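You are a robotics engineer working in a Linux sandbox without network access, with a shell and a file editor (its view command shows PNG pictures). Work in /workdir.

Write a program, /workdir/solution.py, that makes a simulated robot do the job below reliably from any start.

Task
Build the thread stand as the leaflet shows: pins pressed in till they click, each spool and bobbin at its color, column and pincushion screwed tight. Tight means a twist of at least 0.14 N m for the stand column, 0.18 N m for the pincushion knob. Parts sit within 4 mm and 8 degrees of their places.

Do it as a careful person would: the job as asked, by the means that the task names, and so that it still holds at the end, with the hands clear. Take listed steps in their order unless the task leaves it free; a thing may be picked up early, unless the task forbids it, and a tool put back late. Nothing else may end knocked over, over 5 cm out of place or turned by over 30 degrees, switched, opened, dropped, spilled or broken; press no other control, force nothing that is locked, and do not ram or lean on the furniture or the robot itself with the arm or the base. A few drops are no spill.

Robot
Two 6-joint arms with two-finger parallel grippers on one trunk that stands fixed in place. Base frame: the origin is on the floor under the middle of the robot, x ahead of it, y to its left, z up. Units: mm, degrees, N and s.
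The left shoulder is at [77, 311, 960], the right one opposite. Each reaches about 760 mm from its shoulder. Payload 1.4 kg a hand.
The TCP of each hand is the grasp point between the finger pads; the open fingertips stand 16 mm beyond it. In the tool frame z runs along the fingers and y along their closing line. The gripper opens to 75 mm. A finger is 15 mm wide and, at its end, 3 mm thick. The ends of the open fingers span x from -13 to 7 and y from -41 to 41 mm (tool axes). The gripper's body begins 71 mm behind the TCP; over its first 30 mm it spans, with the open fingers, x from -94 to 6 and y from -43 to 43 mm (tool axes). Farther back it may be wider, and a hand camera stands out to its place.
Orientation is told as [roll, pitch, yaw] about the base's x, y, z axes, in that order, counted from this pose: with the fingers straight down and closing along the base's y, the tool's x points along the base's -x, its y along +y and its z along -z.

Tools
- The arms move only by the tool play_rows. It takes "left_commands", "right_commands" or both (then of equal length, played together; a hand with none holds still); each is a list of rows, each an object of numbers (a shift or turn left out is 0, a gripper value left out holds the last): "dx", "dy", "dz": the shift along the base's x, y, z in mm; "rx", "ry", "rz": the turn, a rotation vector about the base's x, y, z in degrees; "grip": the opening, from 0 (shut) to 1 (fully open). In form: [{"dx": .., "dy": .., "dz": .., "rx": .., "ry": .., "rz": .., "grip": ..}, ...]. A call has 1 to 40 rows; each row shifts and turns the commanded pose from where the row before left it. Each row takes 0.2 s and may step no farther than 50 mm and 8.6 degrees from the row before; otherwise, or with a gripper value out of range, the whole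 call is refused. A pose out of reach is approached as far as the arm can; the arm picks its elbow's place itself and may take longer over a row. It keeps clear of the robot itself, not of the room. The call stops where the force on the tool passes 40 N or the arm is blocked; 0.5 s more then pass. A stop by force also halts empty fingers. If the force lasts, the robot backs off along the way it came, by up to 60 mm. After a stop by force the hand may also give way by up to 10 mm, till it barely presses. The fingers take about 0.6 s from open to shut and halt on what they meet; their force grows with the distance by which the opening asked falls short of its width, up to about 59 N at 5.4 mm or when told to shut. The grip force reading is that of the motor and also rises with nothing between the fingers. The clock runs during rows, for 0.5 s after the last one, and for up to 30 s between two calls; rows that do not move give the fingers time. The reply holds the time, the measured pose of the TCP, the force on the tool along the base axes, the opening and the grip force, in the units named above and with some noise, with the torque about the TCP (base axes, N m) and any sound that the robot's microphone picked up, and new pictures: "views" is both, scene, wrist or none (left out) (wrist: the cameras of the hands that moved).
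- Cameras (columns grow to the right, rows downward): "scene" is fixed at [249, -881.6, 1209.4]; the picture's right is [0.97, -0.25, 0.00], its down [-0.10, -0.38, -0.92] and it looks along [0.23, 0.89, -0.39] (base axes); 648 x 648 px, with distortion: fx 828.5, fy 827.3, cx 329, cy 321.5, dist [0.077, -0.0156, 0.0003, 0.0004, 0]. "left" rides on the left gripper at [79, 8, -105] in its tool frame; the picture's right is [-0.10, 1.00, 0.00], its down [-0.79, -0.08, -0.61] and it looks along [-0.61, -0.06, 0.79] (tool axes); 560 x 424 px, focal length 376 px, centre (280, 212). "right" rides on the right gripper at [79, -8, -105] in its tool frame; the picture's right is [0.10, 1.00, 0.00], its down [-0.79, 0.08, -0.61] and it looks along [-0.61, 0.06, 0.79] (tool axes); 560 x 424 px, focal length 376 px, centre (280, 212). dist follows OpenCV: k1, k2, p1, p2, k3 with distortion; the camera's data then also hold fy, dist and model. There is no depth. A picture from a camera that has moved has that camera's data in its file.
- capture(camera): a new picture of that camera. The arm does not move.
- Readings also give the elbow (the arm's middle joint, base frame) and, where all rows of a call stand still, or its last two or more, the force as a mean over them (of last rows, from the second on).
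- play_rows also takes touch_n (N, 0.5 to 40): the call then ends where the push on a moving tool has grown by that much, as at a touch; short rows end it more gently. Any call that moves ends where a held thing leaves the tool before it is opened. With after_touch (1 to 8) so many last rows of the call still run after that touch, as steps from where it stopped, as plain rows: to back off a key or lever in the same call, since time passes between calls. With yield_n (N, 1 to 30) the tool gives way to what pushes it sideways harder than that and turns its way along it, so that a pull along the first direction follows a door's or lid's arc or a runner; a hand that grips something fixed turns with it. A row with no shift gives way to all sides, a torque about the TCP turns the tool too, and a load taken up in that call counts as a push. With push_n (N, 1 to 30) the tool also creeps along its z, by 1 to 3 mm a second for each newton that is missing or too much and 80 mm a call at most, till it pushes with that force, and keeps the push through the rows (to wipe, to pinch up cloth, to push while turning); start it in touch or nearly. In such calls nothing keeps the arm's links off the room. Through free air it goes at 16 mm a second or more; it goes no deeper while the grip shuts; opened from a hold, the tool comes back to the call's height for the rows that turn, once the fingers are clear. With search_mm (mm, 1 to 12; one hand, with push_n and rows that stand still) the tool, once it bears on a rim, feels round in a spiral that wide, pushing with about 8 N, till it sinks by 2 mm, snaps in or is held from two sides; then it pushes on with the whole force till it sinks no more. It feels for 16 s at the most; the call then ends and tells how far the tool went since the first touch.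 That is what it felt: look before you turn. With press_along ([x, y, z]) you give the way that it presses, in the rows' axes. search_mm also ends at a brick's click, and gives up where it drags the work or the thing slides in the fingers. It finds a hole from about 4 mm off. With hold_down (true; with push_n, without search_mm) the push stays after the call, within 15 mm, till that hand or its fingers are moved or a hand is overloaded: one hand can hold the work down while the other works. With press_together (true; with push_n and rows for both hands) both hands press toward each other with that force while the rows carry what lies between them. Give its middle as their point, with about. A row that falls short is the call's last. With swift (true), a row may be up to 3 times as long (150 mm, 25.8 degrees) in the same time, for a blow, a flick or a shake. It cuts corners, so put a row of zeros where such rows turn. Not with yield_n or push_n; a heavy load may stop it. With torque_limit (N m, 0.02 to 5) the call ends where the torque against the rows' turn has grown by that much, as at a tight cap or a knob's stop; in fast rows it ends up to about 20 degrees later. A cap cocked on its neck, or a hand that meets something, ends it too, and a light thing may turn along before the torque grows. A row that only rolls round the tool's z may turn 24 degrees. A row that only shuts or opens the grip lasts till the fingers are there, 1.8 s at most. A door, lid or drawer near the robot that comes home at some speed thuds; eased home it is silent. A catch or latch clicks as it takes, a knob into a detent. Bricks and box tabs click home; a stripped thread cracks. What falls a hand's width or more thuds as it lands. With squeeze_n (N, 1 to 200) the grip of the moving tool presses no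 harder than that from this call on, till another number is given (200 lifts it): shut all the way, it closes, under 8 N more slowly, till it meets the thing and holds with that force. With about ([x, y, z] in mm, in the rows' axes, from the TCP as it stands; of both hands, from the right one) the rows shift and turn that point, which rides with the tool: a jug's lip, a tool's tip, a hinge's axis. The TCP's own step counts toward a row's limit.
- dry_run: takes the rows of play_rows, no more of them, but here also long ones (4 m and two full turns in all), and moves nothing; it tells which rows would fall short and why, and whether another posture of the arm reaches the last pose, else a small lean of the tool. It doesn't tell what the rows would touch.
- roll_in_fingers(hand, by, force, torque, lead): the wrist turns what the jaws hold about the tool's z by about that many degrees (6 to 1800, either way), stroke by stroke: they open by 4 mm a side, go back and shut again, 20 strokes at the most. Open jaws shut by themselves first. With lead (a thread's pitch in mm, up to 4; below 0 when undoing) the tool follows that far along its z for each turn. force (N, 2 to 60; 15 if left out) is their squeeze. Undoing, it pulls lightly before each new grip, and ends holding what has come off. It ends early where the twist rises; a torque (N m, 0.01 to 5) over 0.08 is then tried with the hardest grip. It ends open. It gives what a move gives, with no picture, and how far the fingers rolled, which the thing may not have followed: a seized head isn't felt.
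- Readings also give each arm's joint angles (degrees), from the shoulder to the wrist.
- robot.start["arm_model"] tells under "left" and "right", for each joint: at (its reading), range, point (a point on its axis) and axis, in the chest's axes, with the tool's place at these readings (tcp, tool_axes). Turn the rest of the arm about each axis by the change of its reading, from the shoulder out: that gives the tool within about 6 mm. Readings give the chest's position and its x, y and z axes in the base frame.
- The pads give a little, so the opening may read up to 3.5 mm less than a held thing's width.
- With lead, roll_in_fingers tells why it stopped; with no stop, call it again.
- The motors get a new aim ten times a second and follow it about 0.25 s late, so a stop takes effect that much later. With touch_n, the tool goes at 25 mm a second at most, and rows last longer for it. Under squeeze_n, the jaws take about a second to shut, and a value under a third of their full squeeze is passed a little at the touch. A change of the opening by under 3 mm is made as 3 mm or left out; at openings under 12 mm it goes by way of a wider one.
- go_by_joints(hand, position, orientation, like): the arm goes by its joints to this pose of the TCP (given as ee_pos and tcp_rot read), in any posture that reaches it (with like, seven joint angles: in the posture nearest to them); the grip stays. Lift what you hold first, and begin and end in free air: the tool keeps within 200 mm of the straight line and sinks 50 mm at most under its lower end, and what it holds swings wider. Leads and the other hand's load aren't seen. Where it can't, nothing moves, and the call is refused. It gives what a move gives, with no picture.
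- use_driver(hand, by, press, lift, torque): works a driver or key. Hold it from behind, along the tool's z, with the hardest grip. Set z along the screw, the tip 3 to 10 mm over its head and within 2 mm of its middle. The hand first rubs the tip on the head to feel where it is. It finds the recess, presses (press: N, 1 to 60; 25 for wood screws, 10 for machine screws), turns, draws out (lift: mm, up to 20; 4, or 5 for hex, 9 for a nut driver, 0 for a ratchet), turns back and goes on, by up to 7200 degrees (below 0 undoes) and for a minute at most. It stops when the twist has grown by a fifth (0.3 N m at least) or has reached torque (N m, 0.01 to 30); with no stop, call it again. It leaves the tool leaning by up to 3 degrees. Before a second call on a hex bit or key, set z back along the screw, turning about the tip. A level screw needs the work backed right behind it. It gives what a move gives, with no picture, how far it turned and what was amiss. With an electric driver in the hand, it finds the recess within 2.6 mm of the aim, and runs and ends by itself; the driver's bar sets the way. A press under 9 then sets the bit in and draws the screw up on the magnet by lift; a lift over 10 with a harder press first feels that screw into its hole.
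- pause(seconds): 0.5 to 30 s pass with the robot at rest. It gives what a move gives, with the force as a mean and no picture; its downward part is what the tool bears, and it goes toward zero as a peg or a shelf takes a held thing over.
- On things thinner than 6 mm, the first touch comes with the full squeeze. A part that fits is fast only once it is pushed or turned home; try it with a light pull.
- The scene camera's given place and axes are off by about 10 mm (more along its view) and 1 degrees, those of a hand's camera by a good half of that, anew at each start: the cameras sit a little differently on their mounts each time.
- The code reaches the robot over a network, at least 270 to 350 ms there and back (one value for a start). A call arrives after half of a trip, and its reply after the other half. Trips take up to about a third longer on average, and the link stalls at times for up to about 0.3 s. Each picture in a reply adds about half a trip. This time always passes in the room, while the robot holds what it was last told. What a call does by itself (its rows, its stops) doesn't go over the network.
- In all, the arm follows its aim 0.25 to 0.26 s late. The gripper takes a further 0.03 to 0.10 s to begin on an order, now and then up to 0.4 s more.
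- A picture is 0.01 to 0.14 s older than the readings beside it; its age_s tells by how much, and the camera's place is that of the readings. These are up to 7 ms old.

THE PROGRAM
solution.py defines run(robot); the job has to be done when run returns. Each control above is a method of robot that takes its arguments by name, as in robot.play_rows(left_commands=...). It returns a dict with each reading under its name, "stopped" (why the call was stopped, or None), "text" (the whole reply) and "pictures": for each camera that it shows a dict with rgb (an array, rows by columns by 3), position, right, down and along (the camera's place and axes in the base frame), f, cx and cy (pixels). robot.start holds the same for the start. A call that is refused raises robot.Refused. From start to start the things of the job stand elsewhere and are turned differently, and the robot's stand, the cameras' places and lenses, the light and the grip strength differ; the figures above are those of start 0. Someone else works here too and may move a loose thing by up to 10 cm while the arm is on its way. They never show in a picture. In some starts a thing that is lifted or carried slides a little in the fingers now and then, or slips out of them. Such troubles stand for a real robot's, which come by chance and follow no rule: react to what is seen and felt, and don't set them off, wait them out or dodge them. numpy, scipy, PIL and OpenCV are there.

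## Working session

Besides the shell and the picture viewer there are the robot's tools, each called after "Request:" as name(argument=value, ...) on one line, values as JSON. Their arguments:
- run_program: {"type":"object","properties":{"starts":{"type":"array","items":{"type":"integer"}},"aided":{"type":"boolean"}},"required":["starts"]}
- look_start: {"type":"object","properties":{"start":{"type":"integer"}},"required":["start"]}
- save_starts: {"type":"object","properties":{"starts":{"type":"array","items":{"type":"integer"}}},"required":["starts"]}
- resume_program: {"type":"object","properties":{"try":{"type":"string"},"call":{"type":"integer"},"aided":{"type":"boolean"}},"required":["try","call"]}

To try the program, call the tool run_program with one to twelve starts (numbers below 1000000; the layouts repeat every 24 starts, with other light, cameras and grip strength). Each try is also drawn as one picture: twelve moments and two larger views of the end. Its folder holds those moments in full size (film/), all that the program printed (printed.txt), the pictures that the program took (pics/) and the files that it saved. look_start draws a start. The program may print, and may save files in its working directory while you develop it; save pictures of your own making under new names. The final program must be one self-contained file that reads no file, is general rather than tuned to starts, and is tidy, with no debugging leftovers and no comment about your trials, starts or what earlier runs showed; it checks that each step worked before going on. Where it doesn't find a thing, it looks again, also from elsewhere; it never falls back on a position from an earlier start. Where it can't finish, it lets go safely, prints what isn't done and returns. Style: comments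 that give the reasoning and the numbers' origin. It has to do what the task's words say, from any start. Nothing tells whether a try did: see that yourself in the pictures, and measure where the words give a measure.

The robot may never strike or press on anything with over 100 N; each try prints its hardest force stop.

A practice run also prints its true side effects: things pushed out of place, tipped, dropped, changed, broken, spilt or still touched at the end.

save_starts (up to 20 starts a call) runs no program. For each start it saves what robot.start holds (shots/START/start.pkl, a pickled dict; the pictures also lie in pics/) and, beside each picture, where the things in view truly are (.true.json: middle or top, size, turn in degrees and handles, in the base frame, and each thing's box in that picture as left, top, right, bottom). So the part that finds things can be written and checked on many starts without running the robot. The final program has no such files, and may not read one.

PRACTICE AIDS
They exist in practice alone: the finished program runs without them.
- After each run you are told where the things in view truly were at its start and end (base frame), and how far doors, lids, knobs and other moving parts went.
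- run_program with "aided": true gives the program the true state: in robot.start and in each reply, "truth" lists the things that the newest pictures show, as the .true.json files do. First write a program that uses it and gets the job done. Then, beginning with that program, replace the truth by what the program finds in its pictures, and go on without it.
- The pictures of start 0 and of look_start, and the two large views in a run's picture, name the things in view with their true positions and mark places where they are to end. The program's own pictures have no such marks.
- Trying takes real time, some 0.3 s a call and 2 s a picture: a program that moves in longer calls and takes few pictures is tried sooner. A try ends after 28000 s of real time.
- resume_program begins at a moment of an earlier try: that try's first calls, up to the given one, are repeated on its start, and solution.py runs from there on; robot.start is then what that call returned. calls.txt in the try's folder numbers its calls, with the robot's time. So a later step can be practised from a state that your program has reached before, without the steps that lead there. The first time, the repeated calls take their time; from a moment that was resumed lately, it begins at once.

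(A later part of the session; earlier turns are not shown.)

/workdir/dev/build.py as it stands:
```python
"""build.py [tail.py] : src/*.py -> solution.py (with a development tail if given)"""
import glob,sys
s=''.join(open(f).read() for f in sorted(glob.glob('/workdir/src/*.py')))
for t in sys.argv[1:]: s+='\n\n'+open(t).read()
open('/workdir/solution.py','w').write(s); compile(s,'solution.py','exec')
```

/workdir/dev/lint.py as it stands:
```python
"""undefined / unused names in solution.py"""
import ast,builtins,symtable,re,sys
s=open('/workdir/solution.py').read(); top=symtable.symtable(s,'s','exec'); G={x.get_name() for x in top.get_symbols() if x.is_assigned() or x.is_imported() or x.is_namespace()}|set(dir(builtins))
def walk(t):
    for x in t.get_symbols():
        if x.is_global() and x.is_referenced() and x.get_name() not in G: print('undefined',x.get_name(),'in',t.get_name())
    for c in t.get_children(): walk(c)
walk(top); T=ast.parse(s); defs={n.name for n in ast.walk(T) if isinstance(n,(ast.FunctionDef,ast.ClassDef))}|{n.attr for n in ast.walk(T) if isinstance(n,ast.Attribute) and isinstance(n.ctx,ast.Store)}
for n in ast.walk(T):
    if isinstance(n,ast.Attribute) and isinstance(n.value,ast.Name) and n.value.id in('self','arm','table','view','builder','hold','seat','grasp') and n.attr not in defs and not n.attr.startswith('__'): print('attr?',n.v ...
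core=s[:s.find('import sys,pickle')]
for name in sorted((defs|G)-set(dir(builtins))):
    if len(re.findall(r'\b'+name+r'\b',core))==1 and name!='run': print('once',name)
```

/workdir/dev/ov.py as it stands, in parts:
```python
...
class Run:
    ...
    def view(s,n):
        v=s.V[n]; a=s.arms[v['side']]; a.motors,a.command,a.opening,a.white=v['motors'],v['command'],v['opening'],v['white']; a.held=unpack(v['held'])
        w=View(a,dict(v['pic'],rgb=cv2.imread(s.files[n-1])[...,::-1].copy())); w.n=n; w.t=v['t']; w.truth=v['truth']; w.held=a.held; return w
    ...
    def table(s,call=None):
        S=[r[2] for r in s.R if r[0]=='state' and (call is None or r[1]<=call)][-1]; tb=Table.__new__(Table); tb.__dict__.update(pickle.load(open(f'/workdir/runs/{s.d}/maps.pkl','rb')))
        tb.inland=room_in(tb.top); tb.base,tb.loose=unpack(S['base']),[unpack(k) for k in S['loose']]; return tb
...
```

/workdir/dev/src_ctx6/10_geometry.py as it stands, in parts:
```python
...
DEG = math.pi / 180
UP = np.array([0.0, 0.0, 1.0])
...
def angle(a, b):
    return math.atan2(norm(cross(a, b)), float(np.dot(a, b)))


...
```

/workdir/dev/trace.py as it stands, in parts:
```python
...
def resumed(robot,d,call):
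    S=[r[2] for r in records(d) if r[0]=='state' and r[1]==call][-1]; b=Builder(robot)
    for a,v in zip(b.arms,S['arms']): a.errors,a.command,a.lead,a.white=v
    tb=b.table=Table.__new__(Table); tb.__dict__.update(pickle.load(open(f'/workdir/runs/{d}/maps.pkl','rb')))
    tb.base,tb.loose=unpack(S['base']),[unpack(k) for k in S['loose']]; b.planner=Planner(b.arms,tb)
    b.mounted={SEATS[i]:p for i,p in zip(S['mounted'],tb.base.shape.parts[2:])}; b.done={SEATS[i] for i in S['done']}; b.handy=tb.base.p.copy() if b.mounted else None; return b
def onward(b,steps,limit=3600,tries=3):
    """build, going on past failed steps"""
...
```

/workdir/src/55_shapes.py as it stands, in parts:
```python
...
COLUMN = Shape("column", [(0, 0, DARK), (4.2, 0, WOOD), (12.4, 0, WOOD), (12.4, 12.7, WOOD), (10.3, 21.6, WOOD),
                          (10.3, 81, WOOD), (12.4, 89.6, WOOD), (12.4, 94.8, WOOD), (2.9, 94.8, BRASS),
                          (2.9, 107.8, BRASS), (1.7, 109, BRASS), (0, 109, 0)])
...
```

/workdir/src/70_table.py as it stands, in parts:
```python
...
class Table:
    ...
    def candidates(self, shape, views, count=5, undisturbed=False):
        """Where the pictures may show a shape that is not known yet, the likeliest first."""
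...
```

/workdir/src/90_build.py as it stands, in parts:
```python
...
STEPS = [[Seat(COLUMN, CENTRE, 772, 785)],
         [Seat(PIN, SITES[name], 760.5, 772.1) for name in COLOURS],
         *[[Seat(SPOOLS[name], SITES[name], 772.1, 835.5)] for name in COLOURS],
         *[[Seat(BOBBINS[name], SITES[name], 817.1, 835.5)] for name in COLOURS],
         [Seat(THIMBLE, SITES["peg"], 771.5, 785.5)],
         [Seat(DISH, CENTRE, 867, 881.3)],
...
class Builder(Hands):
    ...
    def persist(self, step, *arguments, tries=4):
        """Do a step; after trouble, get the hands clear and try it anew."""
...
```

```bash
cd /workdir && cat src/30_arm.py src/20_hand.py
```

```text
# ---------------------------------------------------------------------------
# The arms
# ---------------------------------------------------------------------------

# What lies between an arm's readings and its true pose, with the value that is
# expected and its spread. The task tells of some mm and 2 to 6 degrees in all,
# and of about 5 mm and 0.6 degrees for the camera's mount.
OFFSETS, BACKLASH, SAG = slice(0, 6), slice(6, 12), slice(12, 15)
FOOT_SHIFT, FOOT_TURN, LENS_SHIFT, LENS_TURN = (slice(i, i + 3) for i in (15, 18, 21, 24))
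ERROR_MEAN = np.r_[np.zeros(6), np.array([-.15, -.06, -.02, -.04, -.11, -.1, .45, -.5, .2]) * DEG,
                   np.zeros(12)]
ERROR_SPREAD = np.r_[np.array([2, 2, 2, 4, 4, 4] + [.06] * 6 + [.3] * 3) * DEG,
                     [12] * 3, [.7 * DEG] * 3, [6] * 3, [.6 * DEG] * 3]
# A joint sticks till its command leads it by about this much, backward and forward.
FRICTION_LEAD = np.array([[-.45, -1.9, -1.1, -.8, -.8, -.8], [.45, 1.4, .7, .8, .8, .8]]) * DEG
# N mm for each radian that a command leads beyond that, from pressing on the table.
STIFFNESS = np.array([80, 80, 80, 20, 10, 10]) * 1000.0
# How far each joint moves the fingers (mm per radian), roughly.
LEVERS = np.array([500, 520, 400, 230, 170, 60.0])
# How far (mm) a nudge of each joint may miss: the elbow and the wrist's pitch start with a jerk.
JERKS = np.array([0.25, 0.2, 1.5, 0.6, 0.45, 0.2])
ROW_KEYS = ("dx", "dy", "dz", "rx", "ry", "rz")


def gravity_levers(q):
    """How far out the weight hangs from shoulder, elbow and wrist, about 1 at full reach."""
    fore = q[1] + q[2] - math.pi / 2
    level = math.cos(fore + q[3])
    elbow = FOREARM * math.cos(fore) + FOREARM_RISE * math.sin(fore) + WRIST * level
    wrist = (WRIST + 130 * math.cos(q[4])) * level
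    return np.array([(UPPER_ARM * math.sin(q[1]) + elbow) / 400, elbow / 400, wrist / 200])


class Arm:
    """One arm. Poses are true ones, as far as `errors` has been calibrated."""

    def __init__(self, robot, side):
        self.robot, self.side = robot, side
        self.sign = 1 if side == "left" else -1
        self.root = np.array([60.0, 300.0 * self.sign, 960.0])
        self.mount = camera_mount(self.sign)
        self.errors = ERROR_MEAN.copy()
        self.lead, self.effort = FRICTION_LEAD.copy(), np.full((2, 6), 0.85)
        # `held` is the part between the fingers, in the tool frame.
        self.white, self.held, self.clicked = None, None, False
        self.read(robot.start)
        self.command = self.motors.copy()

    # -- Readings and poses

    def read(self, reply):
        """The joints are worked out from the TCP's reading, which has finer steps than theirs."""
        roll, pitch, yaw = np.array(reply[self.side + "_tcp_rot"]) * DEG
        R = rot_z(yaw) @ rot_y(pitch) @ rot_x(roll) @ FINGERS_DOWN
        self.motors = inverse(self.root, np.array(reply[self.side + "_ee_pos"]), R)
        self.opening = reply[self.side + "_gripper_width"]
        self.reply = reply
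        self.clicked |= "snap" in str(reply.get("heard"))

    @property
    def going(self):
        """Which way each motor presses on its link, from -1 to 1."""
        return np.tanh((self.command - self.motors) / (0.15 * DEG))

    @property
    def q(self):
        """The links' angles: they trail the motors by their backlash."""
        return self.motors + self.errors[BACKLASH] * self.going

    def pose_at(self, q, errors=None):
        e = self.errors if errors is None else errors
        true = q + e[OFFSETS]
        true[1:4] += e[SAG] * gravity_levers(true)
        p, R = forward(np.zeros(3), true)
        foot = turn(e[FOOT_TURN])
        return self.root + e[FOOT_SHIFT] + foot @ p, foot @ R

    def pose(self):
        return self.pose_at(self.q)

    def lens(self, errors=None):
        """The camera's pose in the tool frame."""
        e = self.errors if errors is None else errors
        return self.mount[0] + e[LENS_SHIFT], turn(e[LENS_TURN]) @ self.mount[1]

    def joints_for(self, p, R, spare=0.0):
        """Link angles for a true pose, or None if they pass the planning range by more than `spare`."""
        e = self.errors
        foot = turn(-e[FOOT_TURN])
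        q = inverse(np.zeros(3), foot @ (p - self.root - e[FOOT_SHIFT]), foot @ R)
        if q is None:
            return None
        q[1:4] -= e[SAG] * gravity_levers(q)
        q -= e[OFFSETS]
        return q if (q > JOINT_LOW - spare).all() and (q < JOINT_HIGH + spare).all() else None

    # -- Moves

    def send(self, commands, **options):
        """Play joint commands as rows, split where a row would pass 50 mm or 8.6 degrees."""
        rows, last = [], self.command
        p, R = forward(self.root, last)
        for command in commands:
            p1, R1 = forward(self.root, command)
            parts = int(max(norm(p1 - p) / 45, norm(turn_of(R1 @ R.T)) / (7.8 * DEG))) + 1
            for part in range(1, parts + 1):
                between = last + (command - last) * part / parts
                p1, R1 = forward(self.root, between)
                step = np.r_[p1 - p, turn_of(R1 @ R.T) / DEG]
                rows.append((dict(zip(ROW_KEYS, step.tolist())), between))
                p, R = p1, R1
            last = command
        for first in range(0, len(rows), 40):
            chunk = rows[first:first + 40]
            self.read(self.robot.play_rows(**{self.side + "_commands": [r for r, _ in chunk]}, **options))
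            self.command = chunk[-1][1]
            short = [value for key, value in self.reply.items() if "out of reach" in key]
            if self.reply["stopped"] or short:
                why = self.reply["stopped"] or short[0]
                self.take_hold()
                raise Trouble(f"the {self.side} arm was stopped: {why}")

    def take_hold(self):
        """After a stop the commanded pose is unknown, so it is set anew where the arm is."""
        self.command = self.motors
        self.read(self.robot.go_by_joints(hand=self.side, position=self.reply[self.side + "_ee_pos"],
                                          orientation=self.reply[self.side + "_tcp_rot"]))

    def follow(self, goals, slack=0.6, free=True, **options):
        """Pass through link angles, a row each, with every joint led by its friction.

        A joint that is within `slack` mm of its goal is left standing. In free air
        the lead that each joint ends with is kept for the next move.
        """
        at, command, commands = self.q, self.command, []
        going, moved = np.zeros(6), np.zeros(6)
        for goal in goals:
            off = goal - at
            moving = (abs(off) * LEVERS > slack) | (off * going > 0)
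            moved = np.where(moving & (off * going < 0), 0, moved) + off * moving
            going = np.where(moving, np.sign(off), going)
            at = np.where(moving, goal, at)
            lead = np.where(going > 0, self.lead[1], self.lead[0]) - self.errors[BACKLASH] * going
            command = np.where(moving, goal + lead, command)
            commands.append(command)
        self.send(commands + [command], **options)
        if free:
            lead = self.command - self.motors
            for j in np.flatnonzero(abs(moved) > 0.5 * DEG):
                k = int(going[j] > 0)
                self.lead[k, j] += 0.4 * np.clip(lead[j] - self.lead[k, j], -0.6 * DEG, 0.6 * DEG)

    def line(self, p, R, speed, **options):
        """Go straight to a pose."""
        here, turned = self.pose()
        swung = turn_of(R @ turned.T)
        shares = np.linspace(0, 1, int(norm(p - here) / 15 + norm(swung) / 0.15) + 2)[1:]
        goals = [self.joints_for(here + (p - here) * s, turn(swung * s) @ turned, spare=4 * DEG) for s in shares]
        if any(goal is None for goal in goals):
            raise Trouble(f"the {self.side} arm cannot go straight there")
        self.follow(paced([self.q] + goals, speed), **options)

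    def press_lead(self, q, force):
        """How far the command has to lead for the hand to press with a force."""
        return jacobian(q)[:3].T @ force / STIFFNESS

    def relax(self):
        """Stop pressing: bring the command back within the joints' friction."""
        middle = self.lead.mean(0)
        lead = np.clip(self.command - self.motors, *(middle + 0.6 * (self.lead - middle)))
        self.send([(self.command + self.motors + lead) / 2, self.motors + lead])

    def sink(self, way, force):
        """Lower the hand `way` mm, or till it bears on something with about that force.

        The shoulder does it alone, since it starts with hardly a jerk. Its friction may be
        a degree more than was learnt, so it gets up to three more shoves to break loose,
        and one more once it has moved.
        """
        lever = -jacobian(self.q)[2, 1]
        goal, most = self.pose()[0][2] - way, force * lever / STIFFNESS[1]
        lead, shoves = self.lead[1, 1], 3
        for _ in range(14):
            height, command = self.pose()[0][2], self.command.copy()
            if height < goal + 0.7:
                return
            step = min((height - goal) / lever, most)
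            command[1] = self.motors[1] + lead + step
            self.send([command - [0, step * share, 0, 0, 0, 0] for share in (0.7, 0.35, 0, 0)])
            if height - self.pose()[0][2] > 0.6:
                shoves = min(shoves, 1)
            elif lead - self.lead[1, 1] + step > most - 0.2 * DEG and (shoves := shoves - 1) < 0:
                return
            else:
                lead += 0.4 * DEG

    def rise(self, way):
        """Lift the hand by the shoulder alone, which takes a part off a rim without dragging it."""
        step = np.eye(6)[1] * way / jacobian(self.q)[2, 1]
        self.follow([self.q + step * share for share in (0.2, 0.6, 1)], free=False)

    def view(self):
        """The picture that came with the last reply, or else a new one."""
        if self.side not in self.reply["pictures"]:
            self.send([self.command], views="wrist")
        return View(self, self.reply["pictures"][self.side])

    def grip(self, opening, **options):
        row = {"grip": float(np.clip(opening / FULL_OPENING, 0, 1))}
        self.read(self.robot.play_rows(**{self.side + "_commands": [row]}, **options))

    def settle(self, p, R, within, point, loose=None, tries=8):
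        """Nudge the joints till a point of the hand (tool frame) is that near its place.

        Joints break loose with a jerk, so as few as will do are moved; each nudge starts
        gently and grows only while its joint stays stuck. A lean of 4 degrees, a spin of 8
        and a miss of 6 mm along the direction `loose` each count as one millimetre.
        """
        weights = np.diag([1, 1, 1, 14, 14, 7.0])
        if loose is not None:
            weights[:3, :3] -= 5 / 6 * np.outer(loose, loose)
        middle, half = self.lead.mean(0), np.ptp(self.lead, axis=0) / 2
        self.effort += 0.2 * (0.85 - self.effort) * (tries > 0)
        for attempt in range(tries + 1):
            q, (here, turned) = self.q, self.pose()
            miss = weights @ np.r_[p + R @ point - here - turned @ point, turn_of(R @ turned.T)]
            if (off := max(norm(miss[:3]), norm(miss[3:]))) < within or attempt == tries:
                return off
            slopes = jacobian(q)
            slopes[:3] += np.cross(slopes[3:].T, turned @ point).T
            step = sparse_step(weights @ slopes, miss)
            needed, side = step != 0, ((step > 0).astype(int), np.arange(6))
            way = np.where(needed, np.sign(step), np.sign(self.command - self.motors - middle))
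            command = q + middle + way * (half * np.where(needed, self.effort[side], 0.4) - self.errors[BACKLASH])
            self.send([command + 0.8 * step] * 2)
            share = (self.q - q) / np.where(needed, step, 1)
            change = np.where(share < 0.35, 0.15, -0.12 * np.clip(share - 1.2, 0, 3))
            self.effort[side] = np.clip(self.effort[side] + needed * change, 0.2, 1.8)


def sparse_step(slopes, miss):
    """The turn of up to four joints that is likely to leave least of a miss."""
    options = []
    for joints in (list(chosen) for count in range(1, 5) for chosen in itertools.combinations(range(6), count)):
        # A joint goes about a third more or less than it is asked to.
        rows = np.vstack([slopes[:, joints], np.diag(np.linalg.norm(slopes[:, joints], axis=0) / 3)])
        wanted, step = np.r_[miss, np.zeros(len(joints))], np.zeros(6)
        step[joints] = np.linalg.lstsq(rows, wanted, rcond=None)[0]
        options.append((norm(rows @ step[joints] - wanted) ** 2 + norm(JERKS[joints]) ** 2, step))
    return min(options, key=lambda option: option[0])[1]


def paced(corners, speed):
    """Rows along a line of joint angles, at up to `speed` mm a second, easing in and out."""
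    corners = np.array(corners)
    poses = [forward(np.zeros(3), q) for q in corners]
    # A turn counts as the way of a point 250 mm off its axis.
    ways = [max(norm(b[0] - a[0]), 250 * norm(turn_of(b[1] @ a[1].T)), 200 * abs(step).max(), 1e-6)
            for a, b, step in zip(poses, poses[1:], np.diff(corners, axis=0))]
    along = np.r_[0, np.cumsum(ways)]
    row = 0.2 * speed
    count = 1
    while True:
        ease = np.minimum(0.35 * np.arange(1, count + 1), 0.12 * np.arange(count, 0, -1) ** 1.5)
        steps = np.minimum(row, ease * max(row, 20))
        if steps.sum() >= along[-1]:
            break
        count += 1
    marks = np.cumsum(steps) * along[-1] / steps.sum()
    return list(np.array([np.interp(marks, along, joint) for joint in corners.T]).T)


# ---------------------------------------------------------------------------
# The hand's shape, in the tool frame. The task gives the finger ends and the
# body; the rest is measured from pictures that one hand took of the other.
# ---------------------------------------------------------------------------

FULL_OPENING = 75.0
# Cuts through a finger: z, from x, to x, and its thickness at these two ends.
FINGER_CUTS = np.array([(16, -6, 6, 3, 3.5), (8, -13, 6, 3.5, 4.8), (1, -20, 6, 4, 6), (-9, -26, 6, 5, 8),
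                        (-22, -34, 6, 8, 14), (-43, -51, 6, 14, 23), (-50, -64, 6, 17, 26),
                        (-64, -92, 6, 20, 26)], float)
# The corner of a finger's end that the camera sees as its apex (x, y beyond the pad, z).
FINGER_APEX = np.array([5.5, 2.3, 16.0])
# The carriage that the fingers ride on begins here (x, z).
CARRIAGE_EDGE = (12.0, -71.0)
# Boxes round the body, the wrist, the camera (of either hand) and its rod.
HAND_BOXES = np.array([[(-96, -46, -170), (12, 46, -69)], [(-118, -50, -270), (0, 50, -160)],
                       [(72, -21, -133), (104, 21, -101)], [(-20, -15, -124), (80, 15, -106)]], float)
# The camera is a cube of 24 mm that leans within its box.
CAMERA_CORNERS = [(x, y, z) for x, z in ((71, -115), (90, -100), (105, -119)) for y in (-21, 21)]


def finger_corners(cut, opening, side):
    z, back, front, thin, thick = cut
    corners = np.array([(back, 0, z), (front, 0, z), (back, thin, z), (front, thick, z)])
    return (corners + [0, opening / 2, 0]) * [1, side, 1]


@functools.lru_cache(None)
def hand_corners(opening):
    """The points of the hand that come lowest, however it leans."""
    fingers = [finger_corners(cut, opening, side) for cut in FINGER_CUTS for side in (-1, 1)]
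    return np.vstack(fingers + [list(itertools.product(*box.T)) for box in HAND_BOXES[:2]] + [CAMERA_CORNERS])


def hand_distance(points, opening):
    """About how far points (tool frame) are from the hand; below 0 inside."""
    x, y, z = points.T
    depths, backs, _, _, thicknesses = FINGER_CUTS[::-1].T
    beyond = abs(y) - opening / 2
    # The factors allow for the slant of the finger's back and outer face.
    gaps = [np.array([np.maximum(0.75 * (np.interp(z, depths, backs) - x), x - 6),
                      np.maximum(-beyond, 0.92 * (beyond - np.interp(z, depths, thicknesses))),
                      np.maximum(z - 16, -70 - z)])]
    gaps += [np.maximum(low - points, points - high).T for low, high in HAND_BOXES]
    gaps = np.array(gaps)
    return (np.sqrt((np.maximum(gaps, 0) ** 2).sum(1)) + np.minimum(gaps.max(1), 0)).min(0)


def camera_mount(sign):
    """Place and axes (right, down, along) of a hand's camera as the task gives them."""
    along = unit([-0.6092, -0.0597 * sign, 0.7908])
    right = unit([-0.0974 * sign, 0.9953, 0.0])
    down = unit(cross(along, right))
    return np.array([79.0, 8.0 * sign, -105.0]), np.array([cross(down, along), down, along]).T
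```

```bash
cd /workdir/dev && grep -v "^ *[0-9]* c[0-9]* p[0-9]*   " ../runs/033_start46/out.txt | sed -n 1,40p | cut -c1-200; cat > t11.py <<'E'
from ov import *
import time
np.set_printoptions(precision=1,suppress=True,linewidth=200)
r=Run('033_start46'); tb=r.table(66)
for n in (42,43,44,45,46,47,48,49,50): print(n,[ (x['centre'],x['tilt'],x['yaw']) for x in r.V[n]['truth'] if 'column' in x['name']])
tb.loose=[t for t in tb.loose if t.shape is not COLUMN]
for ids in eval(sys.argv[1]):
    views=[r.view(n) for n in ids]; t0=time.process_time()
    F=tb.candidates(COLUMN,views); print(ids,[(t.p,round(angle(t.axis,UP)/DEG),round(t.support,2),round(t.evidence)) for t in F],time.process_time()-t0)
E
python t11.py "[range(44,48),range(48,52)]"
```

```text
  59 c21 p16 calib 0.23 0
  59 c21 p16 calib 0.33 4
  89 c28 p22 calib 0.54 10
 122 c35 p28 calib 0.55 16
 164 c38 p31 survey cpu65 base [523.7 119.4 761.5] front 349.0 
 164 c38 p31 ===== column
 218 c48 p34 slid base left lean18 d12 az-21 c0.3 [-69.4 -10.9   0. ]
 234 c52 p37 inspect column [ 484.4 -244.9  815.2] -> column [ 483.3 -245.8  813.3] t0 s0.52 e99 cpu1
 234 c52 p37 route right lean36 d0 az7 c0.0 -> right lean36 d0 az45 c0.7 [466.6 112.9 826.5] t0 SEAT cpu2
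 259 c61 p41 STOP stopped in row 4 (right hand): the held thing left the tool; the commanded pose is now the measured one
 260 c62 p41 ! send the right arm was stopped: stopped in row 4 (right hand): the held thing left the tool; the commanded pose is now the measured one
 260 c62 p41 ! sink the right arm was stopped: stopped in row 4 (right hand): the held thing left the tool; the commanded pose is now the measured one
 260 c62 p41 ! sink_and_aim the right arm was stopped: stopped in row 4 (right hand): the held thing left the tool; the commanded pose is now the measured one
 260 c62 p41 ! insert the right arm was stopped: stopped in row 4 (right hand): the held thing left the tool; the commanded pose is now the measured one
 260 c62 p41 ! advance the right arm was stopped: stopped in row 4 (right hand): the held thing left the tool; the commanded pose is now the measured one
Trouble: the right arm was stopped: stopped in row 4 (right hand): the held thing left the tool; the commanded pose is now the measured one
 264 c65 p42 ===== column
 280 c68 p44 inspect column [473.4 108.8 804.5] -> None cpu1
 311 c75 p50 inspect column [ 550.4 -133.8  771.3] -> None cpu1
 320 c77 p52 inspect column [356.7 -52.5 763.3] -> None cpu1
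 350 c84 p58 inspect column [744.3 144.8 762.4] -> None cpu0
 388 c95 p68 inspect column [ 571.  -109.1  761.7] -> None cpu1
 396 c97 p70 inspect column [ 357.9 -102.4  762.6] -> None cpu1
 410 c100 p72 inspect column [452.2  51.3 785.4] -> None cpu1
 416 c102 p74 inspect column [711.2 125.4 762.9] -> None cpu0
 416 c102 p74 ! advance the column is nowhere to be seen
Trouble: the column is nowhere to be seen
 416 c102 p74 ===== column
 447 c109 p80 inspect column [502.5 -49.5 812.6] -> None cpu1
 495 c122 p90 inspect column [717.1 122.7 763.8] -> None cpu0
 512 c125 p92 inspect column [ 357.4 -103.9  762.9] -> None cpu1
 512 c125 p92 ! advance the column is nowhere to be seen
Trouble: the column is nowhere to be seen
 512 c125 p92 ===== column
 543 c132 p98 inspect column [745.8 145.1 762.4] -> None cpu0
 581 c143 p108 inspect column [361.1 -73.7 762.9] -> None cpu0
 595 c146 p110 inspect column [702.5 130.6 764.4] -> None cpu0
 595 c146 p110 ! advance the column is nowhere to be seen
Trouble: the column is nowhere to be seen
 595 c146 p110 ===== columnTraceback (most recent call last):
  File "/workdir/dev/t11.py", line 5, in <module>
    for n in (42,43,44,45,46,47,48,49,50): print(n,[ (x['centre'],x['tilt'],x['yaw']) for x in r.V[n]['truth'] if 'column' in x['name']])
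                                                                                               ~~~^^^
KeyError: 42
```

```bash
cd /workdir/dev && sed -i 's/for n in (42,43,44/for n in (43,44/' t11.py && python t11.py "[range(45,49),range(53,57),range(59,69)]"
```

```text
43 []
44 []
45 []
46 []
47 []
48 []
49 []
50 []
range(45, 49) [(array([363.7, -56. , 763.3]), 90, np.float64(0.66), 56), (array([ 550.4, -133.8,  771.3]), 92, np.float64(0.51), 50), (array([733. , 166.2, 762.4]), 93, np.float64(0.31), 62)] 5.2337937420000005
range(53, 57) [(array([362.8, -57.6, 763.1]), 91, np.float64(0.75), 127), (array([731.8, 164.2, 762.7]), 89, np.float64(0.3), 16)] 3.4163945029999994
range(59, 69) [(array([452.6,  51.1, 785.6]), 87, np.float64(0.33), 49)] 9.008813873
```

```bash
cd /workdir && cat > dev/y2.py <<'E'
@dev
def run(robot):
    b=resumed(robot,'033_start46',65); onward(b,[STEPS[0]],tries=5)
E
python dev/build.py dev/trace.py dev/y2.py && python dev/lint.py
```

```text
once Refused
once say
once time
```

Request:
resume_program(try="033_start46", call=65, aided=true)

```text
start 46: the program ran to its end; ended at 678 s after 187 calls; force stops 0; side effects: none; picture: runs/034_start46/film.png
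truly, at the start (base frame, mm): thread stand base middle [518.0, 125.0, 767.0], turned -8.0 degrees; embroidery spool middle [595.0, 435.0, 780.0], turned 165.0 degrees; bobbin middle [490.0, 352.0, 764.0], turned 71.0 degrees; embroidery spool middle [526.0, 300.0, 780.0], turned -38.0 degrees; bobbin middle [549.0, 445.0, 764.0], turned 147.0 degrees; embroidery spool middle [611.0, 286.0, 780.0], turned -159.0 degrees; bobbin middle [474.0, 524.0, 756.0], turned -107.0 degrees; embroidery spool middle [573.0, 509.0, 772.0], turned 33.0 degrees; bobbin middle [495.0, 397.0, 764.0], turned -109.0 degrees; embroidery spool middle [600.0, 340.0, 780.0], turned 90.0 degrees; bobbin middle [480.0, 280.0, 764.0], turned 90.0 degrees; notions dish middle [471.0, -38.0, 765.0], turned -34.0 degrees; thimble middle [420.0, -240.0, 769.0], turned 93.0 degrees; spool pin middle [552.0, -65.0, 799.0], turned 93.0 degrees; spool pin middle [554.0, -102.0, 799.0], turned 93.0 degrees; spool pin middle [556.0, -139.0, 799.0], turned 93.0 degrees
truly, at the end (base frame, mm): thread stand base middle [466.0, 128.0, 767.0], turned -18.0 degrees; embroidery spool middle [595.0, 435.0, 780.0], turned 165.0 degrees; bobbin middle [490.0, 352.0, 764.0], turned 71.0 degrees; embroidery spool middle [526.0, 300.0, 780.0], turned -38.0 degrees; bobbin middle [549.0, 445.0, 764.0], turned 147.0 degrees; embroidery spool middle [611.0, 286.0, 780.0], turned -159.0 degrees; bobbin middle [474.0, 524.0, 756.0], turned -107.0 degrees; embroidery spool middle [573.0, 509.0, 772.0], turned 33.0 degrees; bobbin middle [495.0, 397.0, 764.0], turned -109.0 degrees; embroidery spool middle [600.0, 340.0, 780.0], turned 90.0 degrees; bobbin middle [480.0, 280.0, 764.0], turned 90.0 degrees; notions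 dish middle [471.0, -38.0, 765.0], turned -34.0 degrees; thimble middle [420.0, -240.0, 769.0], turned 93.0 degrees; spool pin middle [552.0, -65.0, 799.0], turned 93.0 degrees; spool pin middle [554.0, -102.0, 799.0], turned 93.0 degrees; spool pin middle [556.0, -139.0, 799.0], turned 93.0 degrees
```

```bash
cd /workdir; grep -v "   base\|swing\|  settle\|  close" runs/034_start46/out.txt | cut -c1-190
```

```text
 264 c0 p0 ===== column
 281 c4 p3 inspect column [473.4 108.8 804.5] -> None cpu1
 316 c11 p9 inspect column [363.4 -56.3 763. ] -> column [363.  -57.3 764. ] t90 s0.81 e142 cpu1
 316 c11 p9 route right lean66 d8 az73 c0.9 -> right lean66 d8 az-9 c0.0 [ 457.  -363.   804.5] t0 REST cpu1
 324 c13 p10   refit 1 d [-1.7 -1.6  1.2] s0.66 e65
 324 c13 p10   refit 3 d [-1.7 -1.5  1.2] s0.76 e208
 326 c14 p11   refit 1 d [-0.5  0.1 -0.1] s0.65 e63
 326 c14 p11   refit 4 d [-0.4  0.1 -0.1] s0.72 e268
 332 c17 p12   held d [ 0.6 -0.   0.3] turn [ 0.1  1.6 -0.1] s0.74 e46  w 19.9
 337 c18 p13   held d [ 0.6 -0.1  0.6] turn [ 0.   0.5 -0. ] s0.68 e44  w 19.9
 349 c24 p13   sink 5.6: [ 5.  -0.5 -2.4] in 5 F [-3.5 -0.9 11. ]
 354 c27 p14 put column [ 465.5 -363.6  804.5] t0 s0.00 e0
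 354 c27 p14 ===== column
 361 c29 p16 inspect column [ 465.5 -363.6  804.5] -> column [ 467.4 -361.2  805.7] t1 s0.53 e121 cpu1
 361 c29 p16 route right lean36 d0 az-9 c0.0 -> right lean36 d0 az45 c0.7 [466.4 112.5 826.5] t0 SEAT cpu1
 368 c31 p17   refit 1 d [-0.6 -1.4  2.7] s0.67 e56
 368 c31 p17   refit 3 d [-0.2 -1.4  2.5] s0.60 e189
 371 c32 p18   refit 1 d [-2.7  0.1  0.4] s0.58 e67
 371 c32 p18   refit 4 d [-2.4  0.1  0.3] s0.64 e274
 377 c35 p19   held d [-0.2  0.1 -0.1] turn [ 0.2  0.3 -0.1] s0.58 e40  w 20.6
 382 c36 p20   held d [-0.4  0.1  0. ] turn [ 0.3  0.8 -0.2] s0.60 e42  w 20.6
 392 c42 p20   sink 16.8: [ -1.   -2.1 -11.3] in 5 F [-4.4 -3.7  5.4]
 394 c43 p21   held d [-0.5  0.1 -0.1] turn [ 0.3  1.3 -0.2] s0.63 e44  w 20.6
 394 c43 p21   depth 0.5 
 394 c43 p21   held d [-0.2  0.1  0.2] turn [ 0.1  0.4 -0. ] s0.65 e39  w 20.6
 394 c43 p21   bears column 0.5
 409 c55 p22   held d [0. 0. 0.] turn [ 0.1 -0.  -0.1] s0.69 e42  w 20.6
 413 c58 p23   held d [-0.5  0.1  0.5] turn [ 0.1  0.8 -0.1] s0.71 e43  w 20.6
 421 c63 p23   sink 11.0: [-0.1 -1.9 -6.4] in 5 F [-4.9 -4.5  4.7]
 422 c64 p24   held d [-0.4  0.1  0.4] turn [ 0.1  0.7 -0. ] s0.73 e45  w 20.6
 422 c64 p24   depth 0.1 
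 429 c69 p25   held d [-0.1  0.   0.2] turn [ 0.1  0.2 -0.1] s0.70 e42  w 20.6
 435 c74 p26   held d [ 0.1  0.  -0. ] turn [ 0.1 -0.1 -0. ] s0.71 e43  w 20.6
 444 c80 p26   sink 9.1: [ -1.8  -0.1 -10.6] in 6 F [-3.4 -2.9  3.9]
 445 c81 p27   held d [ 0.4 -0.   0.1] turn [ 0.1 -0.1 -0.1] s0.66 e46  w 20.6
 445 c81 p27   depth 7.3 
 454 c86 p27   sink 6.7: [ 0.2  0.8 -0.8] in 5 F [-5.  -4.   7.5]
 454 c86 p27   lowered True 8.1 
 454 c86 p27 inserted column
 459 c89 p28 height column s0.63 t0 5.8
 459 c89 p28 checked column 5.8 looks 0
 459 c89 p28 stroke left lean6 d0 az77 c-2.0 132
 459 c89 p28 stroke right lean48 d0 az99 c-1.0 108
 474 c92 p29 height column s0.65 t0 5.8
 491 c99 p30 height column s0.66 t0 5.6
 511 c109 p31 height column s0.64 t0 5.5
 531 c119 p32 height column s0.63 t0 4.7
 548 c126 p33 height column s0.67 t0 4.3
 565 c133 p34 height column s0.66 t0 3.8
 579 c138 p35 height column s0.63 t0 3.4
 593 c143 p36 height column s0.68 t0 2.9
 610 c151 p37 height column s0.64 t0 2.4
 627 c159 p38 height column s0.67 t0 1.9
 644 c167 p39 height column s0.63 t0 1.2
 678 c187 p40 height column s0.71 t0 0.9
 678 c187 p40 checked column 0.9 looks 0
 678 c187 p40 END real 407 cpu 17
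```

```bash
cd /workdir && cat > dev/y3.py <<'E'
@dev
def run(robot):
    b=Builder(robot); b.persist(b.survey); onward(b,[STEPS[12]],limit=900,tries=5)
E
python dev/build.py dev/trace.py dev/y3.py
```

```text
(no output)
```

Request:
run_program(starts=[52,81,58,56,60,63,62,49], aided=true)

```text
start 52: the program ran to its end; ended at 399 s after 121 calls; force stops 0; side effects: none; picture: runs/035_start52/film.png
truly, at the start (base frame, mm): thread stand base middle [504.0, -28.0, 767.0], turned -103.0 degrees; embroidery spool middle [549.0, 283.0, 772.0], turned -156.0 degrees; bobbin middle [380.0, 190.0, 764.0], turned 90.0 degrees; embroidery spool middle [426.0, 162.0, 780.0], turned 132.0 degrees; bobbin middle [447.0, 295.0, 764.0], turned -79.0 degrees; embroidery spool middle [529.0, 124.0, 780.0], turned -52.0 degrees; bobbin middle [359.0, 375.0, 756.0], turned 152.0 degrees; embroidery spool middle [513.0, 338.0, 780.0], turned -113.0 degrees; bobbin middle [363.0, 234.0, 764.0], turned -124.0 degrees; embroidery spool middle [518.0, 203.0, 780.0], turned 123.0 degrees; bobbin middle [366.0, 148.0, 764.0], turned -173.0 degrees; notions dish middle [409.0, -191.0, 765.0], turned -73.0 degrees; thimble middle [523.0, -404.0, 758.0], turned 114.0 degrees; spool pin middle [493.0, -215.0, 799.0], turned 87.0 degrees; spool pin middle [492.0, -252.0, 799.0], turned 87.0 degrees; spool pin middle [490.0, -289.0, 799.0], turned 87.0 degrees
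truly, at the end (base frame, mm): thread stand base middle [379.0, -12.0, 767.0], turned -103.0 degrees; embroidery spool middle [549.0, 283.0, 772.0], turned -156.0 degrees; bobbin middle [380.0, 190.0, 764.0], turned 90.0 degrees; embroidery spool middle [426.0, 162.0, 780.0], turned 132.0 degrees; bobbin middle [447.0, 295.0, 764.0], turned -79.0 degrees; embroidery spool middle [529.0, 124.0, 780.0], turned -52.0 degrees; bobbin middle [359.0, 375.0, 756.0], turned 152.0 degrees; embroidery spool middle [513.0, 338.0, 780.0], turned -113.0 degrees; bobbin middle [363.0, 234.0, 764.0], turned -124.0 degrees; embroidery spool middle [518.0, 203.0, 780.0], turned 123.0 degrees; bobbin middle [366.0, 148.0, 764.0], turned -173.0 degrees; notions dish middle [409.0, -191.0, 765.0], turned -73.0 degrees; thimble middle [323.0, 0.0, 783.0], turned 1.0 degrees; spool pin middle [493.0, -215.0, 799.0], turned 87.0 degrees; spool pin middle [492.0, -252.0, 799.0], turned 87.0 degrees; spool pin middle [490.0, -289.0, 799.0], turned 87.0 degrees

start 81: the program ran to its end; ended at 418 s after 116 calls; force stops 0; side effects: none; picture: runs/035_start81/film.png
truly, at the start (base frame, mm): thread stand base middle [588.0, -52.0, 767.0], turned -93.0 degrees; embroidery spool middle [588.0, 256.0, 780.0], turned -79.0 degrees; bobbin middle [395.0, 226.0, 760.0], turned -92.0 degrees; embroidery spool middle [452.0, 164.0, 780.0], turned -106.0 degrees; bobbin middle [482.0, 274.0, 764.0], turned 31.0 degrees; embroidery spool middle [525.0, 147.0, 780.0], turned -172.0 degrees; bobbin middle [406.0, 332.0, 760.0], turned 78.0 degrees; embroidery spool middle [573.0, 370.0, 772.0], turned -142.0 degrees; bobbin middle [417.0, 267.0, 764.0], turned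 -67.0 degrees; embroidery spool middle [548.0, 188.0, 780.0], turned 79.0 degrees; bobbin middle [445.0, 94.0, 756.0], turned -93.0 degrees; notions dish middle [365.0, -427.0, 764.0], turned -97.0 degrees; thimble middle [347.0, -191.0, 758.0], turned 86.0 degrees; spool pin middle [533.0, -232.0, 799.0], turned 90.0 degrees; spool pin middle [533.0, -269.0, 799.0], turned 90.0 degrees; spool pin middle [533.0, -306.0, 799.0], turned 90.0 degrees
truly, at the end (base frame, mm): thread stand base middle [411.0, -26.0, 767.0], turned -124.0 degrees; embroidery spool middle [588.0, 256.0, 780.0], turned -79.0 degrees; bobbin middle [395.0, 226.0, 760.0], turned -92.0 degrees; embroidery spool middle [452.0, 164.0, 780.0], turned -106.0 degrees; bobbin middle [482.0, 274.0, 764.0], turned 31.0 degrees; embroidery spool middle [525.0, 147.0, 780.0], turned -172.0 degrees; bobbin middle [406.0, 332.0, 760.0], turned 78.0 degrees; embroidery spool middle [573.0, 370.0, 772.0], turned -142.0 degrees; bobbin middle [417.0, 267.0, 764.0], turned -67.0 degrees; embroidery spool middle [548.0, 188.0, 780.0], turned 79.0 degrees; bobbin middle [445.0, 94.0, 756.0], turned -93.0 degrees; notions dish middle [365.0, -427.0, 764.0], turned -97.0 degrees; thimble middle [496.0, -289.0, 766.0], turned -130.0 degrees; spool pin middle [533.0, -232.0, 799.0], turned 90.0 degrees; spool pin middle [533.0, -269.0, 799.0], turned 90.0 degrees; spool pin middle [533.0, -306.0, 799.0], turned 90.0 degrees

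start 58: the program ran to its end; ended at 326 s after 103 calls; force stops 0; side effects: none; picture: runs/035_start58/film.png
truly, at the start (base frame, mm): thread stand base middle [510.0, 95.0, 767.0], turned -74.0 degrees; embroidery spool middle [480.0, 394.0, 780.0], turned 85.0 degrees; bobbin middle [355.0, 346.0, 764.0], turned 85.0 degrees; embroidery spool middle [409.0, 280.0, 780.0], turned 85.0 degrees; bobbin middle [420.0, 400.0, 764.0], turned 85.0 degrees; embroidery spool middle [536.0, 276.0, 764.0], turned -99.0 degrees; bobbin middle [361.0, 438.0, 764.0], turned 135.0 degrees; embroidery spool middle [544.0, 500.0, 772.0], turned -145.0 degrees; bobbin middle [352.0, 394.0, 764.0], turned -144.0 degrees; embroidery spool middle [496.0, 343.0, 780.0], turned 20.0 degrees; bobbin middle [342.0, 312.0, 764.0], turned -175.0 degrees; notions dish middle [383.0, -100.0, 765.0], turned -174.0 degrees; thimble middle [508.0, -288.0, 758.0], turned 17.0 degrees; spool pin middle [472.0, -84.0, 799.0], turned 98.0 degrees; spool pin middle [476.0, -121.0, 799.0], turned 98.0 degrees; spool pin middle [481.0, -158.0, 799.0], turned 98.0 degrees
truly, at the end (base frame, mm): thread stand base middle [372.0, 68.0, 767.0], turned -60.0 degrees; embroidery spool middle [480.0, 394.0, 780.0], turned 85.0 degrees; bobbin middle [355.0, 346.0, 764.0], turned 85.0 degrees; embroidery spool middle [409.0, 280.0, 780.0], turned 85.0 degrees; bobbin middle [420.0, 400.0, 764.0], turned 85.0 degrees; embroidery spool middle [536.0, 276.0, 764.0], turned -99.0 degrees; bobbin middle [361.0, 438.0, 764.0], turned 135.0 degrees; embroidery spool middle [544.0, 500.0, 772.0], turned -145.0 degrees; bobbin middle [352.0, 394.0, 764.0], turned -144.0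 degrees; embroidery spool middle [496.0, 343.0, 780.0], turned 20.0 degrees; bobbin middle [342.0, 312.0, 764.0], turned -175.0 degrees; notions dish middle [383.0, -100.0, 765.0], turned -174.0 degrees; thimble middle [322.0, 38.0, 783.0], turned 161.0 degrees; spool pin middle [471.0, -84.0, 799.0], turned 98.0 degrees; spool pin middle [476.0, -121.0, 799.0], turned 98.0 degrees; spool pin middle [481.0, -157.0, 799.0], turned 98.0 degrees

start 56: the program ran to its end; ended at 299 s after 88 calls; force stops 0; side effects: none; picture: runs/035_start56/film.png
truly, at the start (base frame, mm): thread stand base middle [525.0, -6.0, 767.0], turned -164.0 degrees; embroidery spool middle [500.0, 300.0, 780.0], turned 90.0 degrees; bobbin middle [381.0, 219.0, 764.0], turned -18.0 degrees; embroidery spool middle [440.0, 180.0, 780.0], turned 90.0 degrees; bobbin middle [421.0, 274.0, 764.0], turned 163.0 degrees; embroidery spool middle [500.0, 180.0, 780.0], turned 90.0 degrees; bobbin middle [381.0, 419.0, 756.0], turned -42.0 degrees; embroidery spool middle [547.0, 399.0, 772.0], turned -112.0 degrees; bobbin middle [354.0, 301.0, 764.0], turned 60.0 degrees; embroidery spool middle [556.0, 240.0, 763.0], turned 91.0 degrees; bobbin middle [368.0, 142.0, 760.0], turned -37.0 degrees; notions dish middle [348.0, -143.0, 765.0], turned 53.0 degrees; thimble middle [452.0, -187.0, 769.0], turned 16.0 degrees; spool pin middle [480.0, -187.0, 799.0], turned 84.0 degrees; spool pin middle [476.0, -224.0, 799.0], turned 84.0 degrees; spool pin middle [472.0, -261.0, 799.0], turned 84.0 degrees
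truly, at the end (base frame, mm): thread stand base middle [364.0, 7.0, 767.0], turned -157.0 degrees; embroidery spool middle [500.0, 300.0, 780.0], turned 90.0 degrees; bobbin middle [381.0, 219.0, 764.0], turned -18.0 degrees; embroidery spool middle [440.0, 180.0, 780.0], turned 90.0 degrees; bobbin middle [421.0, 274.0, 764.0], turned 163.0 degrees; embroidery spool middle [500.0, 180.0, 780.0], turned 90.0 degrees; bobbin middle [381.0, 419.0, 756.0], turned -42.0 degrees; embroidery spool middle [547.0, 399.0, 772.0], turned -112.0 degrees; bobbin middle [354.0, 301.0, 764.0], turned 60.0 degrees; embroidery spool middle [556.0, 240.0, 763.0], turned 91.0 degrees; bobbin middle [368.0, 142.0, 760.0], turned -37.0 degrees; notions dish middle [348.0, -143.0, 765.0], turned 53.0 degrees; thimble middle [342.0, 59.0, 783.0], turned 64.0 degrees; spool pin middle [480.0, -187.0, 799.0], turned 84.0 degrees; spool pin middle [476.0, -224.0, 799.0], turned 84.0 degrees; spool pin middle [472.0, -261.0, 799.0], turned 84.0 degrees

start 60: the program ran to its end; ended at 311 s after 95 calls; force stops 0; side effects: none; picture: runs/035_start60/film.png
truly, at the start (base frame, mm): thread stand base middle [587.0, 143.0, 767.0], turned -94.0 degrees; embroidery spool middle [550.0, 400.0, 780.0], turned 90.0 degrees; bobbin middle [452.0, 320.0, 764.0], turned -95.0 degrees; embroidery spool middle [497.0, 299.0, 780.0], turned 119.0 degrees; bobbin middle [490.0, 400.0, 764.0], turned 90.0 degrees; embroidery spool middle [617.0, 262.0, 764.0], turned -91.0 degrees; bobbin middle [406.0, 446.0, 764.0], turned -42.0 degrees; embroidery spool middle [576.0, 475.0, 780.0], turned 1.0 degrees; bobbin middle [430.0, 400.0, 764.0], turned 90.0 degrees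; embroidery spool middle [521.0, 354.0, 780.0], turned -76.0 degrees; bobbin middle [460.0, 243.0, 760.0], turned 128.0 degrees; notions dish middle [382.0, -43.0, 765.0], turned 150.0 degrees; thimble middle [487.0, -174.0, 769.0], turned -78.0 degrees; spool pin middle [527.0, -85.0, 799.0], turned 81.0 degrees; spool pin middle [522.0, -121.0, 799.0], turned 81.0 degrees; spool pin middle [517.0, -158.0, 799.0], turned 81.0 degrees
truly, at the end (base frame, mm): thread stand base middle [408.0, 114.0, 767.0], turned -62.0 degrees; embroidery spool middle [550.0, 400.0, 780.0], turned 90.0 degrees; bobbin middle [452.0, 320.0, 764.0], turned -95.0 degrees; embroidery spool middle [497.0, 299.0, 780.0], turned 119.0 degrees; bobbin middle [490.0, 400.0, 764.0], turned 90.0 degrees; embroidery spool middle [617.0, 262.0, 764.0], turned -91.0 degrees; bobbin middle [406.0, 446.0, 764.0], turned -42.0 degrees; embroidery spool middle [576.0, 475.0, 780.0], turned 1.0 degrees; bobbin middle [430.0, 400.0, 764.0], turned 90.0 degrees; embroidery spool middle [521.0, 354.0, 780.0], turned -76.0 degrees; bobbin middle [460.0, 243.0, 760.0], turned 128.0 degrees; notions dish middle [382.0, -43.0, 765.0], turned 150.0 degrees; thimble middle [358.0, 86.0, 783.0], turned -30.0 degrees; spool pin middle [527.0, -85.0, 799.0], turned 81.0 degrees; spool pin middle [522.0, -121.0, 799.0], turned 81.0 degrees; spool pin middle [517.0, -158.0, 799.0], turned 81.0 degrees

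start 63: the program ran to its end; ended at 320 s after 89 calls; force stops 0; side effects: none; picture: runs/035_start63/film.png
truly, at the start (base frame, mm): thread stand base middle [617.0, -32.0, 767.0], turned -100.0 degrees; embroidery spool middle [606.0, 236.0, 780.0], turned 90.0 degrees; bobbin middle [487.0, 175.0, 764.0], turned 90.0 degrees; embroidery spool middle [528.0, 139.0, 780.0], turned -106.0 degrees; bobbin middle [546.0, 235.0, 764.0], turned 90.0 degrees; embroidery spool middle [626.0, 139.0, 780.0], turned -59.0 degrees; bobbin middle [473.0, 269.0, 764.0], turned 99.0 degrees; embroidery spool middle [592.0, 282.0, 780.0], turned 78.0 degrees; bobbin middle [486.0, 235.0, 764.0], turned 90.0 degrees; embroidery spool middle [598.0, 187.0, 780.0], turned 77.0 degrees; bobbin middle [470.0, 91.0, 764.0], turned -151.0 degrees; notions dish middle [438.0, -184.0, 765.0], turned -141.0 degrees; thimble middle [549.0, -411.0, 769.0], turned -19.0 degrees; spool pin middle [569.0, -223.0, 799.0], turned 91.0 degrees; spool pin middle [570.0, -260.0, 799.0], turned 91.0 degrees; spool pin middle [570.0, -297.0, 799.0], turned 91.0 degrees
truly, at the end (base frame, mm): thread stand base middle [453.0, -34.0, 767.0], turned -119.0 degrees; embroidery spool middle [606.0, 236.0, 780.0], turned 90.0 degrees; bobbin middle [487.0, 175.0, 764.0], turned 90.0 degrees; embroidery spool middle [528.0, 139.0, 780.0], turned -106.0 degrees; bobbin middle [546.0, 235.0, 764.0], turned 90.0 degrees; embroidery spool middle [626.0, 139.0, 780.0], turned -59.0 degrees; bobbin middle [473.0, 269.0, 764.0], turned 99.0 degrees; embroidery spool middle [592.0, 282.0, 780.0], turned 78.0 degrees; bobbin middle [486.0, 235.0, 764.0], turned 90.0 degrees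; embroidery spool middle [598.0, 187.0, 780.0], turned 77.0 degrees; bobbin middle [470.0, 91.0, 764.0], turned -151.0 degrees; notions dish middle [438.0, -184.0, 765.0], turned -141.0 degrees; thimble middle [403.0, -7.0, 783.0], turned 46.0 degrees; spool pin middle [569.0, -223.0, 799.0], turned 91.0 degrees; spool pin middle [570.0, -260.0, 799.0], turned 91.0 degrees; spool pin middle [570.0, -297.0, 799.0], turned 91.0 degrees

start 62: the program ran to its end; ended at 345 s after 114 calls; force stops 0; side effects: none; picture: runs/035_start62/film.png
truly, at the start (base frame, mm): thread stand base middle [528.0, 148.0, 767.0], turned 173.0 degrees; embroidery spool middle [562.0, 449.0, 780.0], turned 91.0 degrees; bobbin middle [408.0, 368.0, 761.0], turned 15.0 degrees; embroidery spool middle [465.0, 321.0, 780.0], turned -45.0 degrees; bobbin middle [481.0, 460.0, 764.0], turned -26.0 degrees; embroidery spool middle [565.0, 329.0, 780.0], turned 91.0 degrees; bobbin middle [421.0, 534.0, 764.0], turned -74.0 degrees; embroidery spool middle [566.0, 537.0, 780.0], turned 45.0 degrees; bobbin middle [426.0, 467.0, 764.0], turned -160.0 degrees; embroidery spool middle [503.0, 383.0, 780.0], turned 3.0 degrees; bobbin middle [410.0, 298.0, 761.0], turned 1.0 degrees; notions dish middle [410.0, -51.0, 765.0], turned 92.0 degrees; thimble middle [557.0, -186.0, 761.0], turned 83.0 degrees; spool pin middle [512.0, -46.0, 799.0], turned 92.0 degrees; spool pin middle [513.0, -83.0, 799.0], turned 92.0 degrees; spool pin middle [515.0, -120.0, 799.0], turned 92.0 degrees
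truly, at the end (base frame, mm): thread stand base middle [413.0, 121.0, 767.0], turned -172.0 degrees; embroidery spool middle [562.0, 449.0, 780.0], turned 91.0 degrees; bobbin middle [408.0, 368.0, 761.0], turned 15.0 degrees; embroidery spool middle [465.0, 321.0, 780.0], turned -45.0 degrees; bobbin middle [481.0, 460.0, 764.0], turned -26.0 degrees; embroidery spool middle [565.0, 329.0, 780.0], turned 91.0 degrees; bobbin middle [421.0, 534.0, 764.0], turned -74.0 degrees; embroidery spool middle [566.0, 537.0, 780.0], turned 45.0 degrees; bobbin middle [426.0, 467.0, 764.0], turned -160.0 degrees; embroidery spool middle [503.0, 383.0, 780.0], turned 3.0 degrees; bobbin middle [410.0, 298.0, 761.0], turned 1.0 degrees; notions dish middle [410.0, -51.0, 765.0], turned 92.0 degrees; thimble middle [405.0, 177.0, 783.0], turned 154.0 degrees; spool pin middle [513.0, -83.0, 799.0], turned 92.0 degrees; spool pin middle [515.0, -120.0, 799.0], turned 92.0 degrees; spool pin middle [516.0, -157.0, 799.0], turned 92.0 degrees

start 49: the program ran to its end; ended at 335 s after 109 calls; force stops 0; side effects: none; picture: runs/035_start49/film.png
truly, at the start (base frame, mm): thread stand base middle [490.0, 70.0, 767.0], turned 91.0 degrees; embroidery spool middle [576.0, 344.0, 780.0], turned -72.0 degrees; bobbin middle [430.0, 290.0, 764.0], turned 90.0 degrees; embroidery spool middle [490.0, 230.0, 780.0], turned 90.0 degrees; bobbin middle [492.0, 309.0, 764.0], turned 75.0 degrees; embroidery spool middle [550.0, 230.0, 780.0], turned 90.0 degrees; bobbin middle [479.0, 457.0, 756.0], turned -75.0 degrees; embroidery spool middle [579.0, 399.0, 780.0], turned 58.0 degrees; bobbin middle [440.0, 383.0, 764.0], turned 170.0 degrees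; embroidery spool middle [550.0, 290.0, 780.0], turned 90.0 degrees; bobbin middle [444.0, 242.0, 764.0], turned -64.0 degrees; notions dish middle [375.0, -133.0, 765.0], turned -71.0 degrees; spool pin middle [514.0, -120.0, 799.0], turned 98.0 degrees; spool pin middle [519.0, -157.0, 799.0], turned 98.0 degrees; spool pin middle [524.0, -194.0, 799.0], turned 98.0 degrees; spool pin middle [530.0, -230.0, 799.0], turned 98.0 degrees
truly, at the end (base frame, mm): thread stand base middle [418.0, 34.0, 767.0], turned 94.0 degrees; embroidery spool middle [576.0, 344.0, 780.0], turned -72.0 degrees; bobbin middle [430.0, 290.0, 764.0], turned 90.0 degrees; embroidery spool middle [490.0, 230.0, 780.0], turned 90.0 degrees; bobbin middle [492.0, 309.0, 764.0], turned 75.0 degrees; embroidery spool middle [550.0, 230.0, 780.0], turned 90.0 degrees; bobbin middle [479.0, 457.0, 756.0], turned -75.0 degrees; embroidery spool middle [579.0, 399.0, 780.0], turned 58.0 degrees; bobbin middle [440.0, 383.0, 764.0], turned 170.0 degrees; embroidery spool middle [550.0, 290.0, 780.0], turned 90.0 degrees; bobbin middle [444.0, 242.0, 764.0], turned -64.0 degrees; notions dish middle [375.0, -133.0, 765.0], turned -71.0 degrees; thimble middle [474.0, 38.0, 783.0], turned -166.0 degrees; spool pin middle [514.0, -120.0, 799.0], turned 98.0 degrees; spool pin middle [519.0, -157.0, 799.0], turned 98.0 degrees; spool pin middle [524.0, -194.0, 799.0], turned 98.0 degrees
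```

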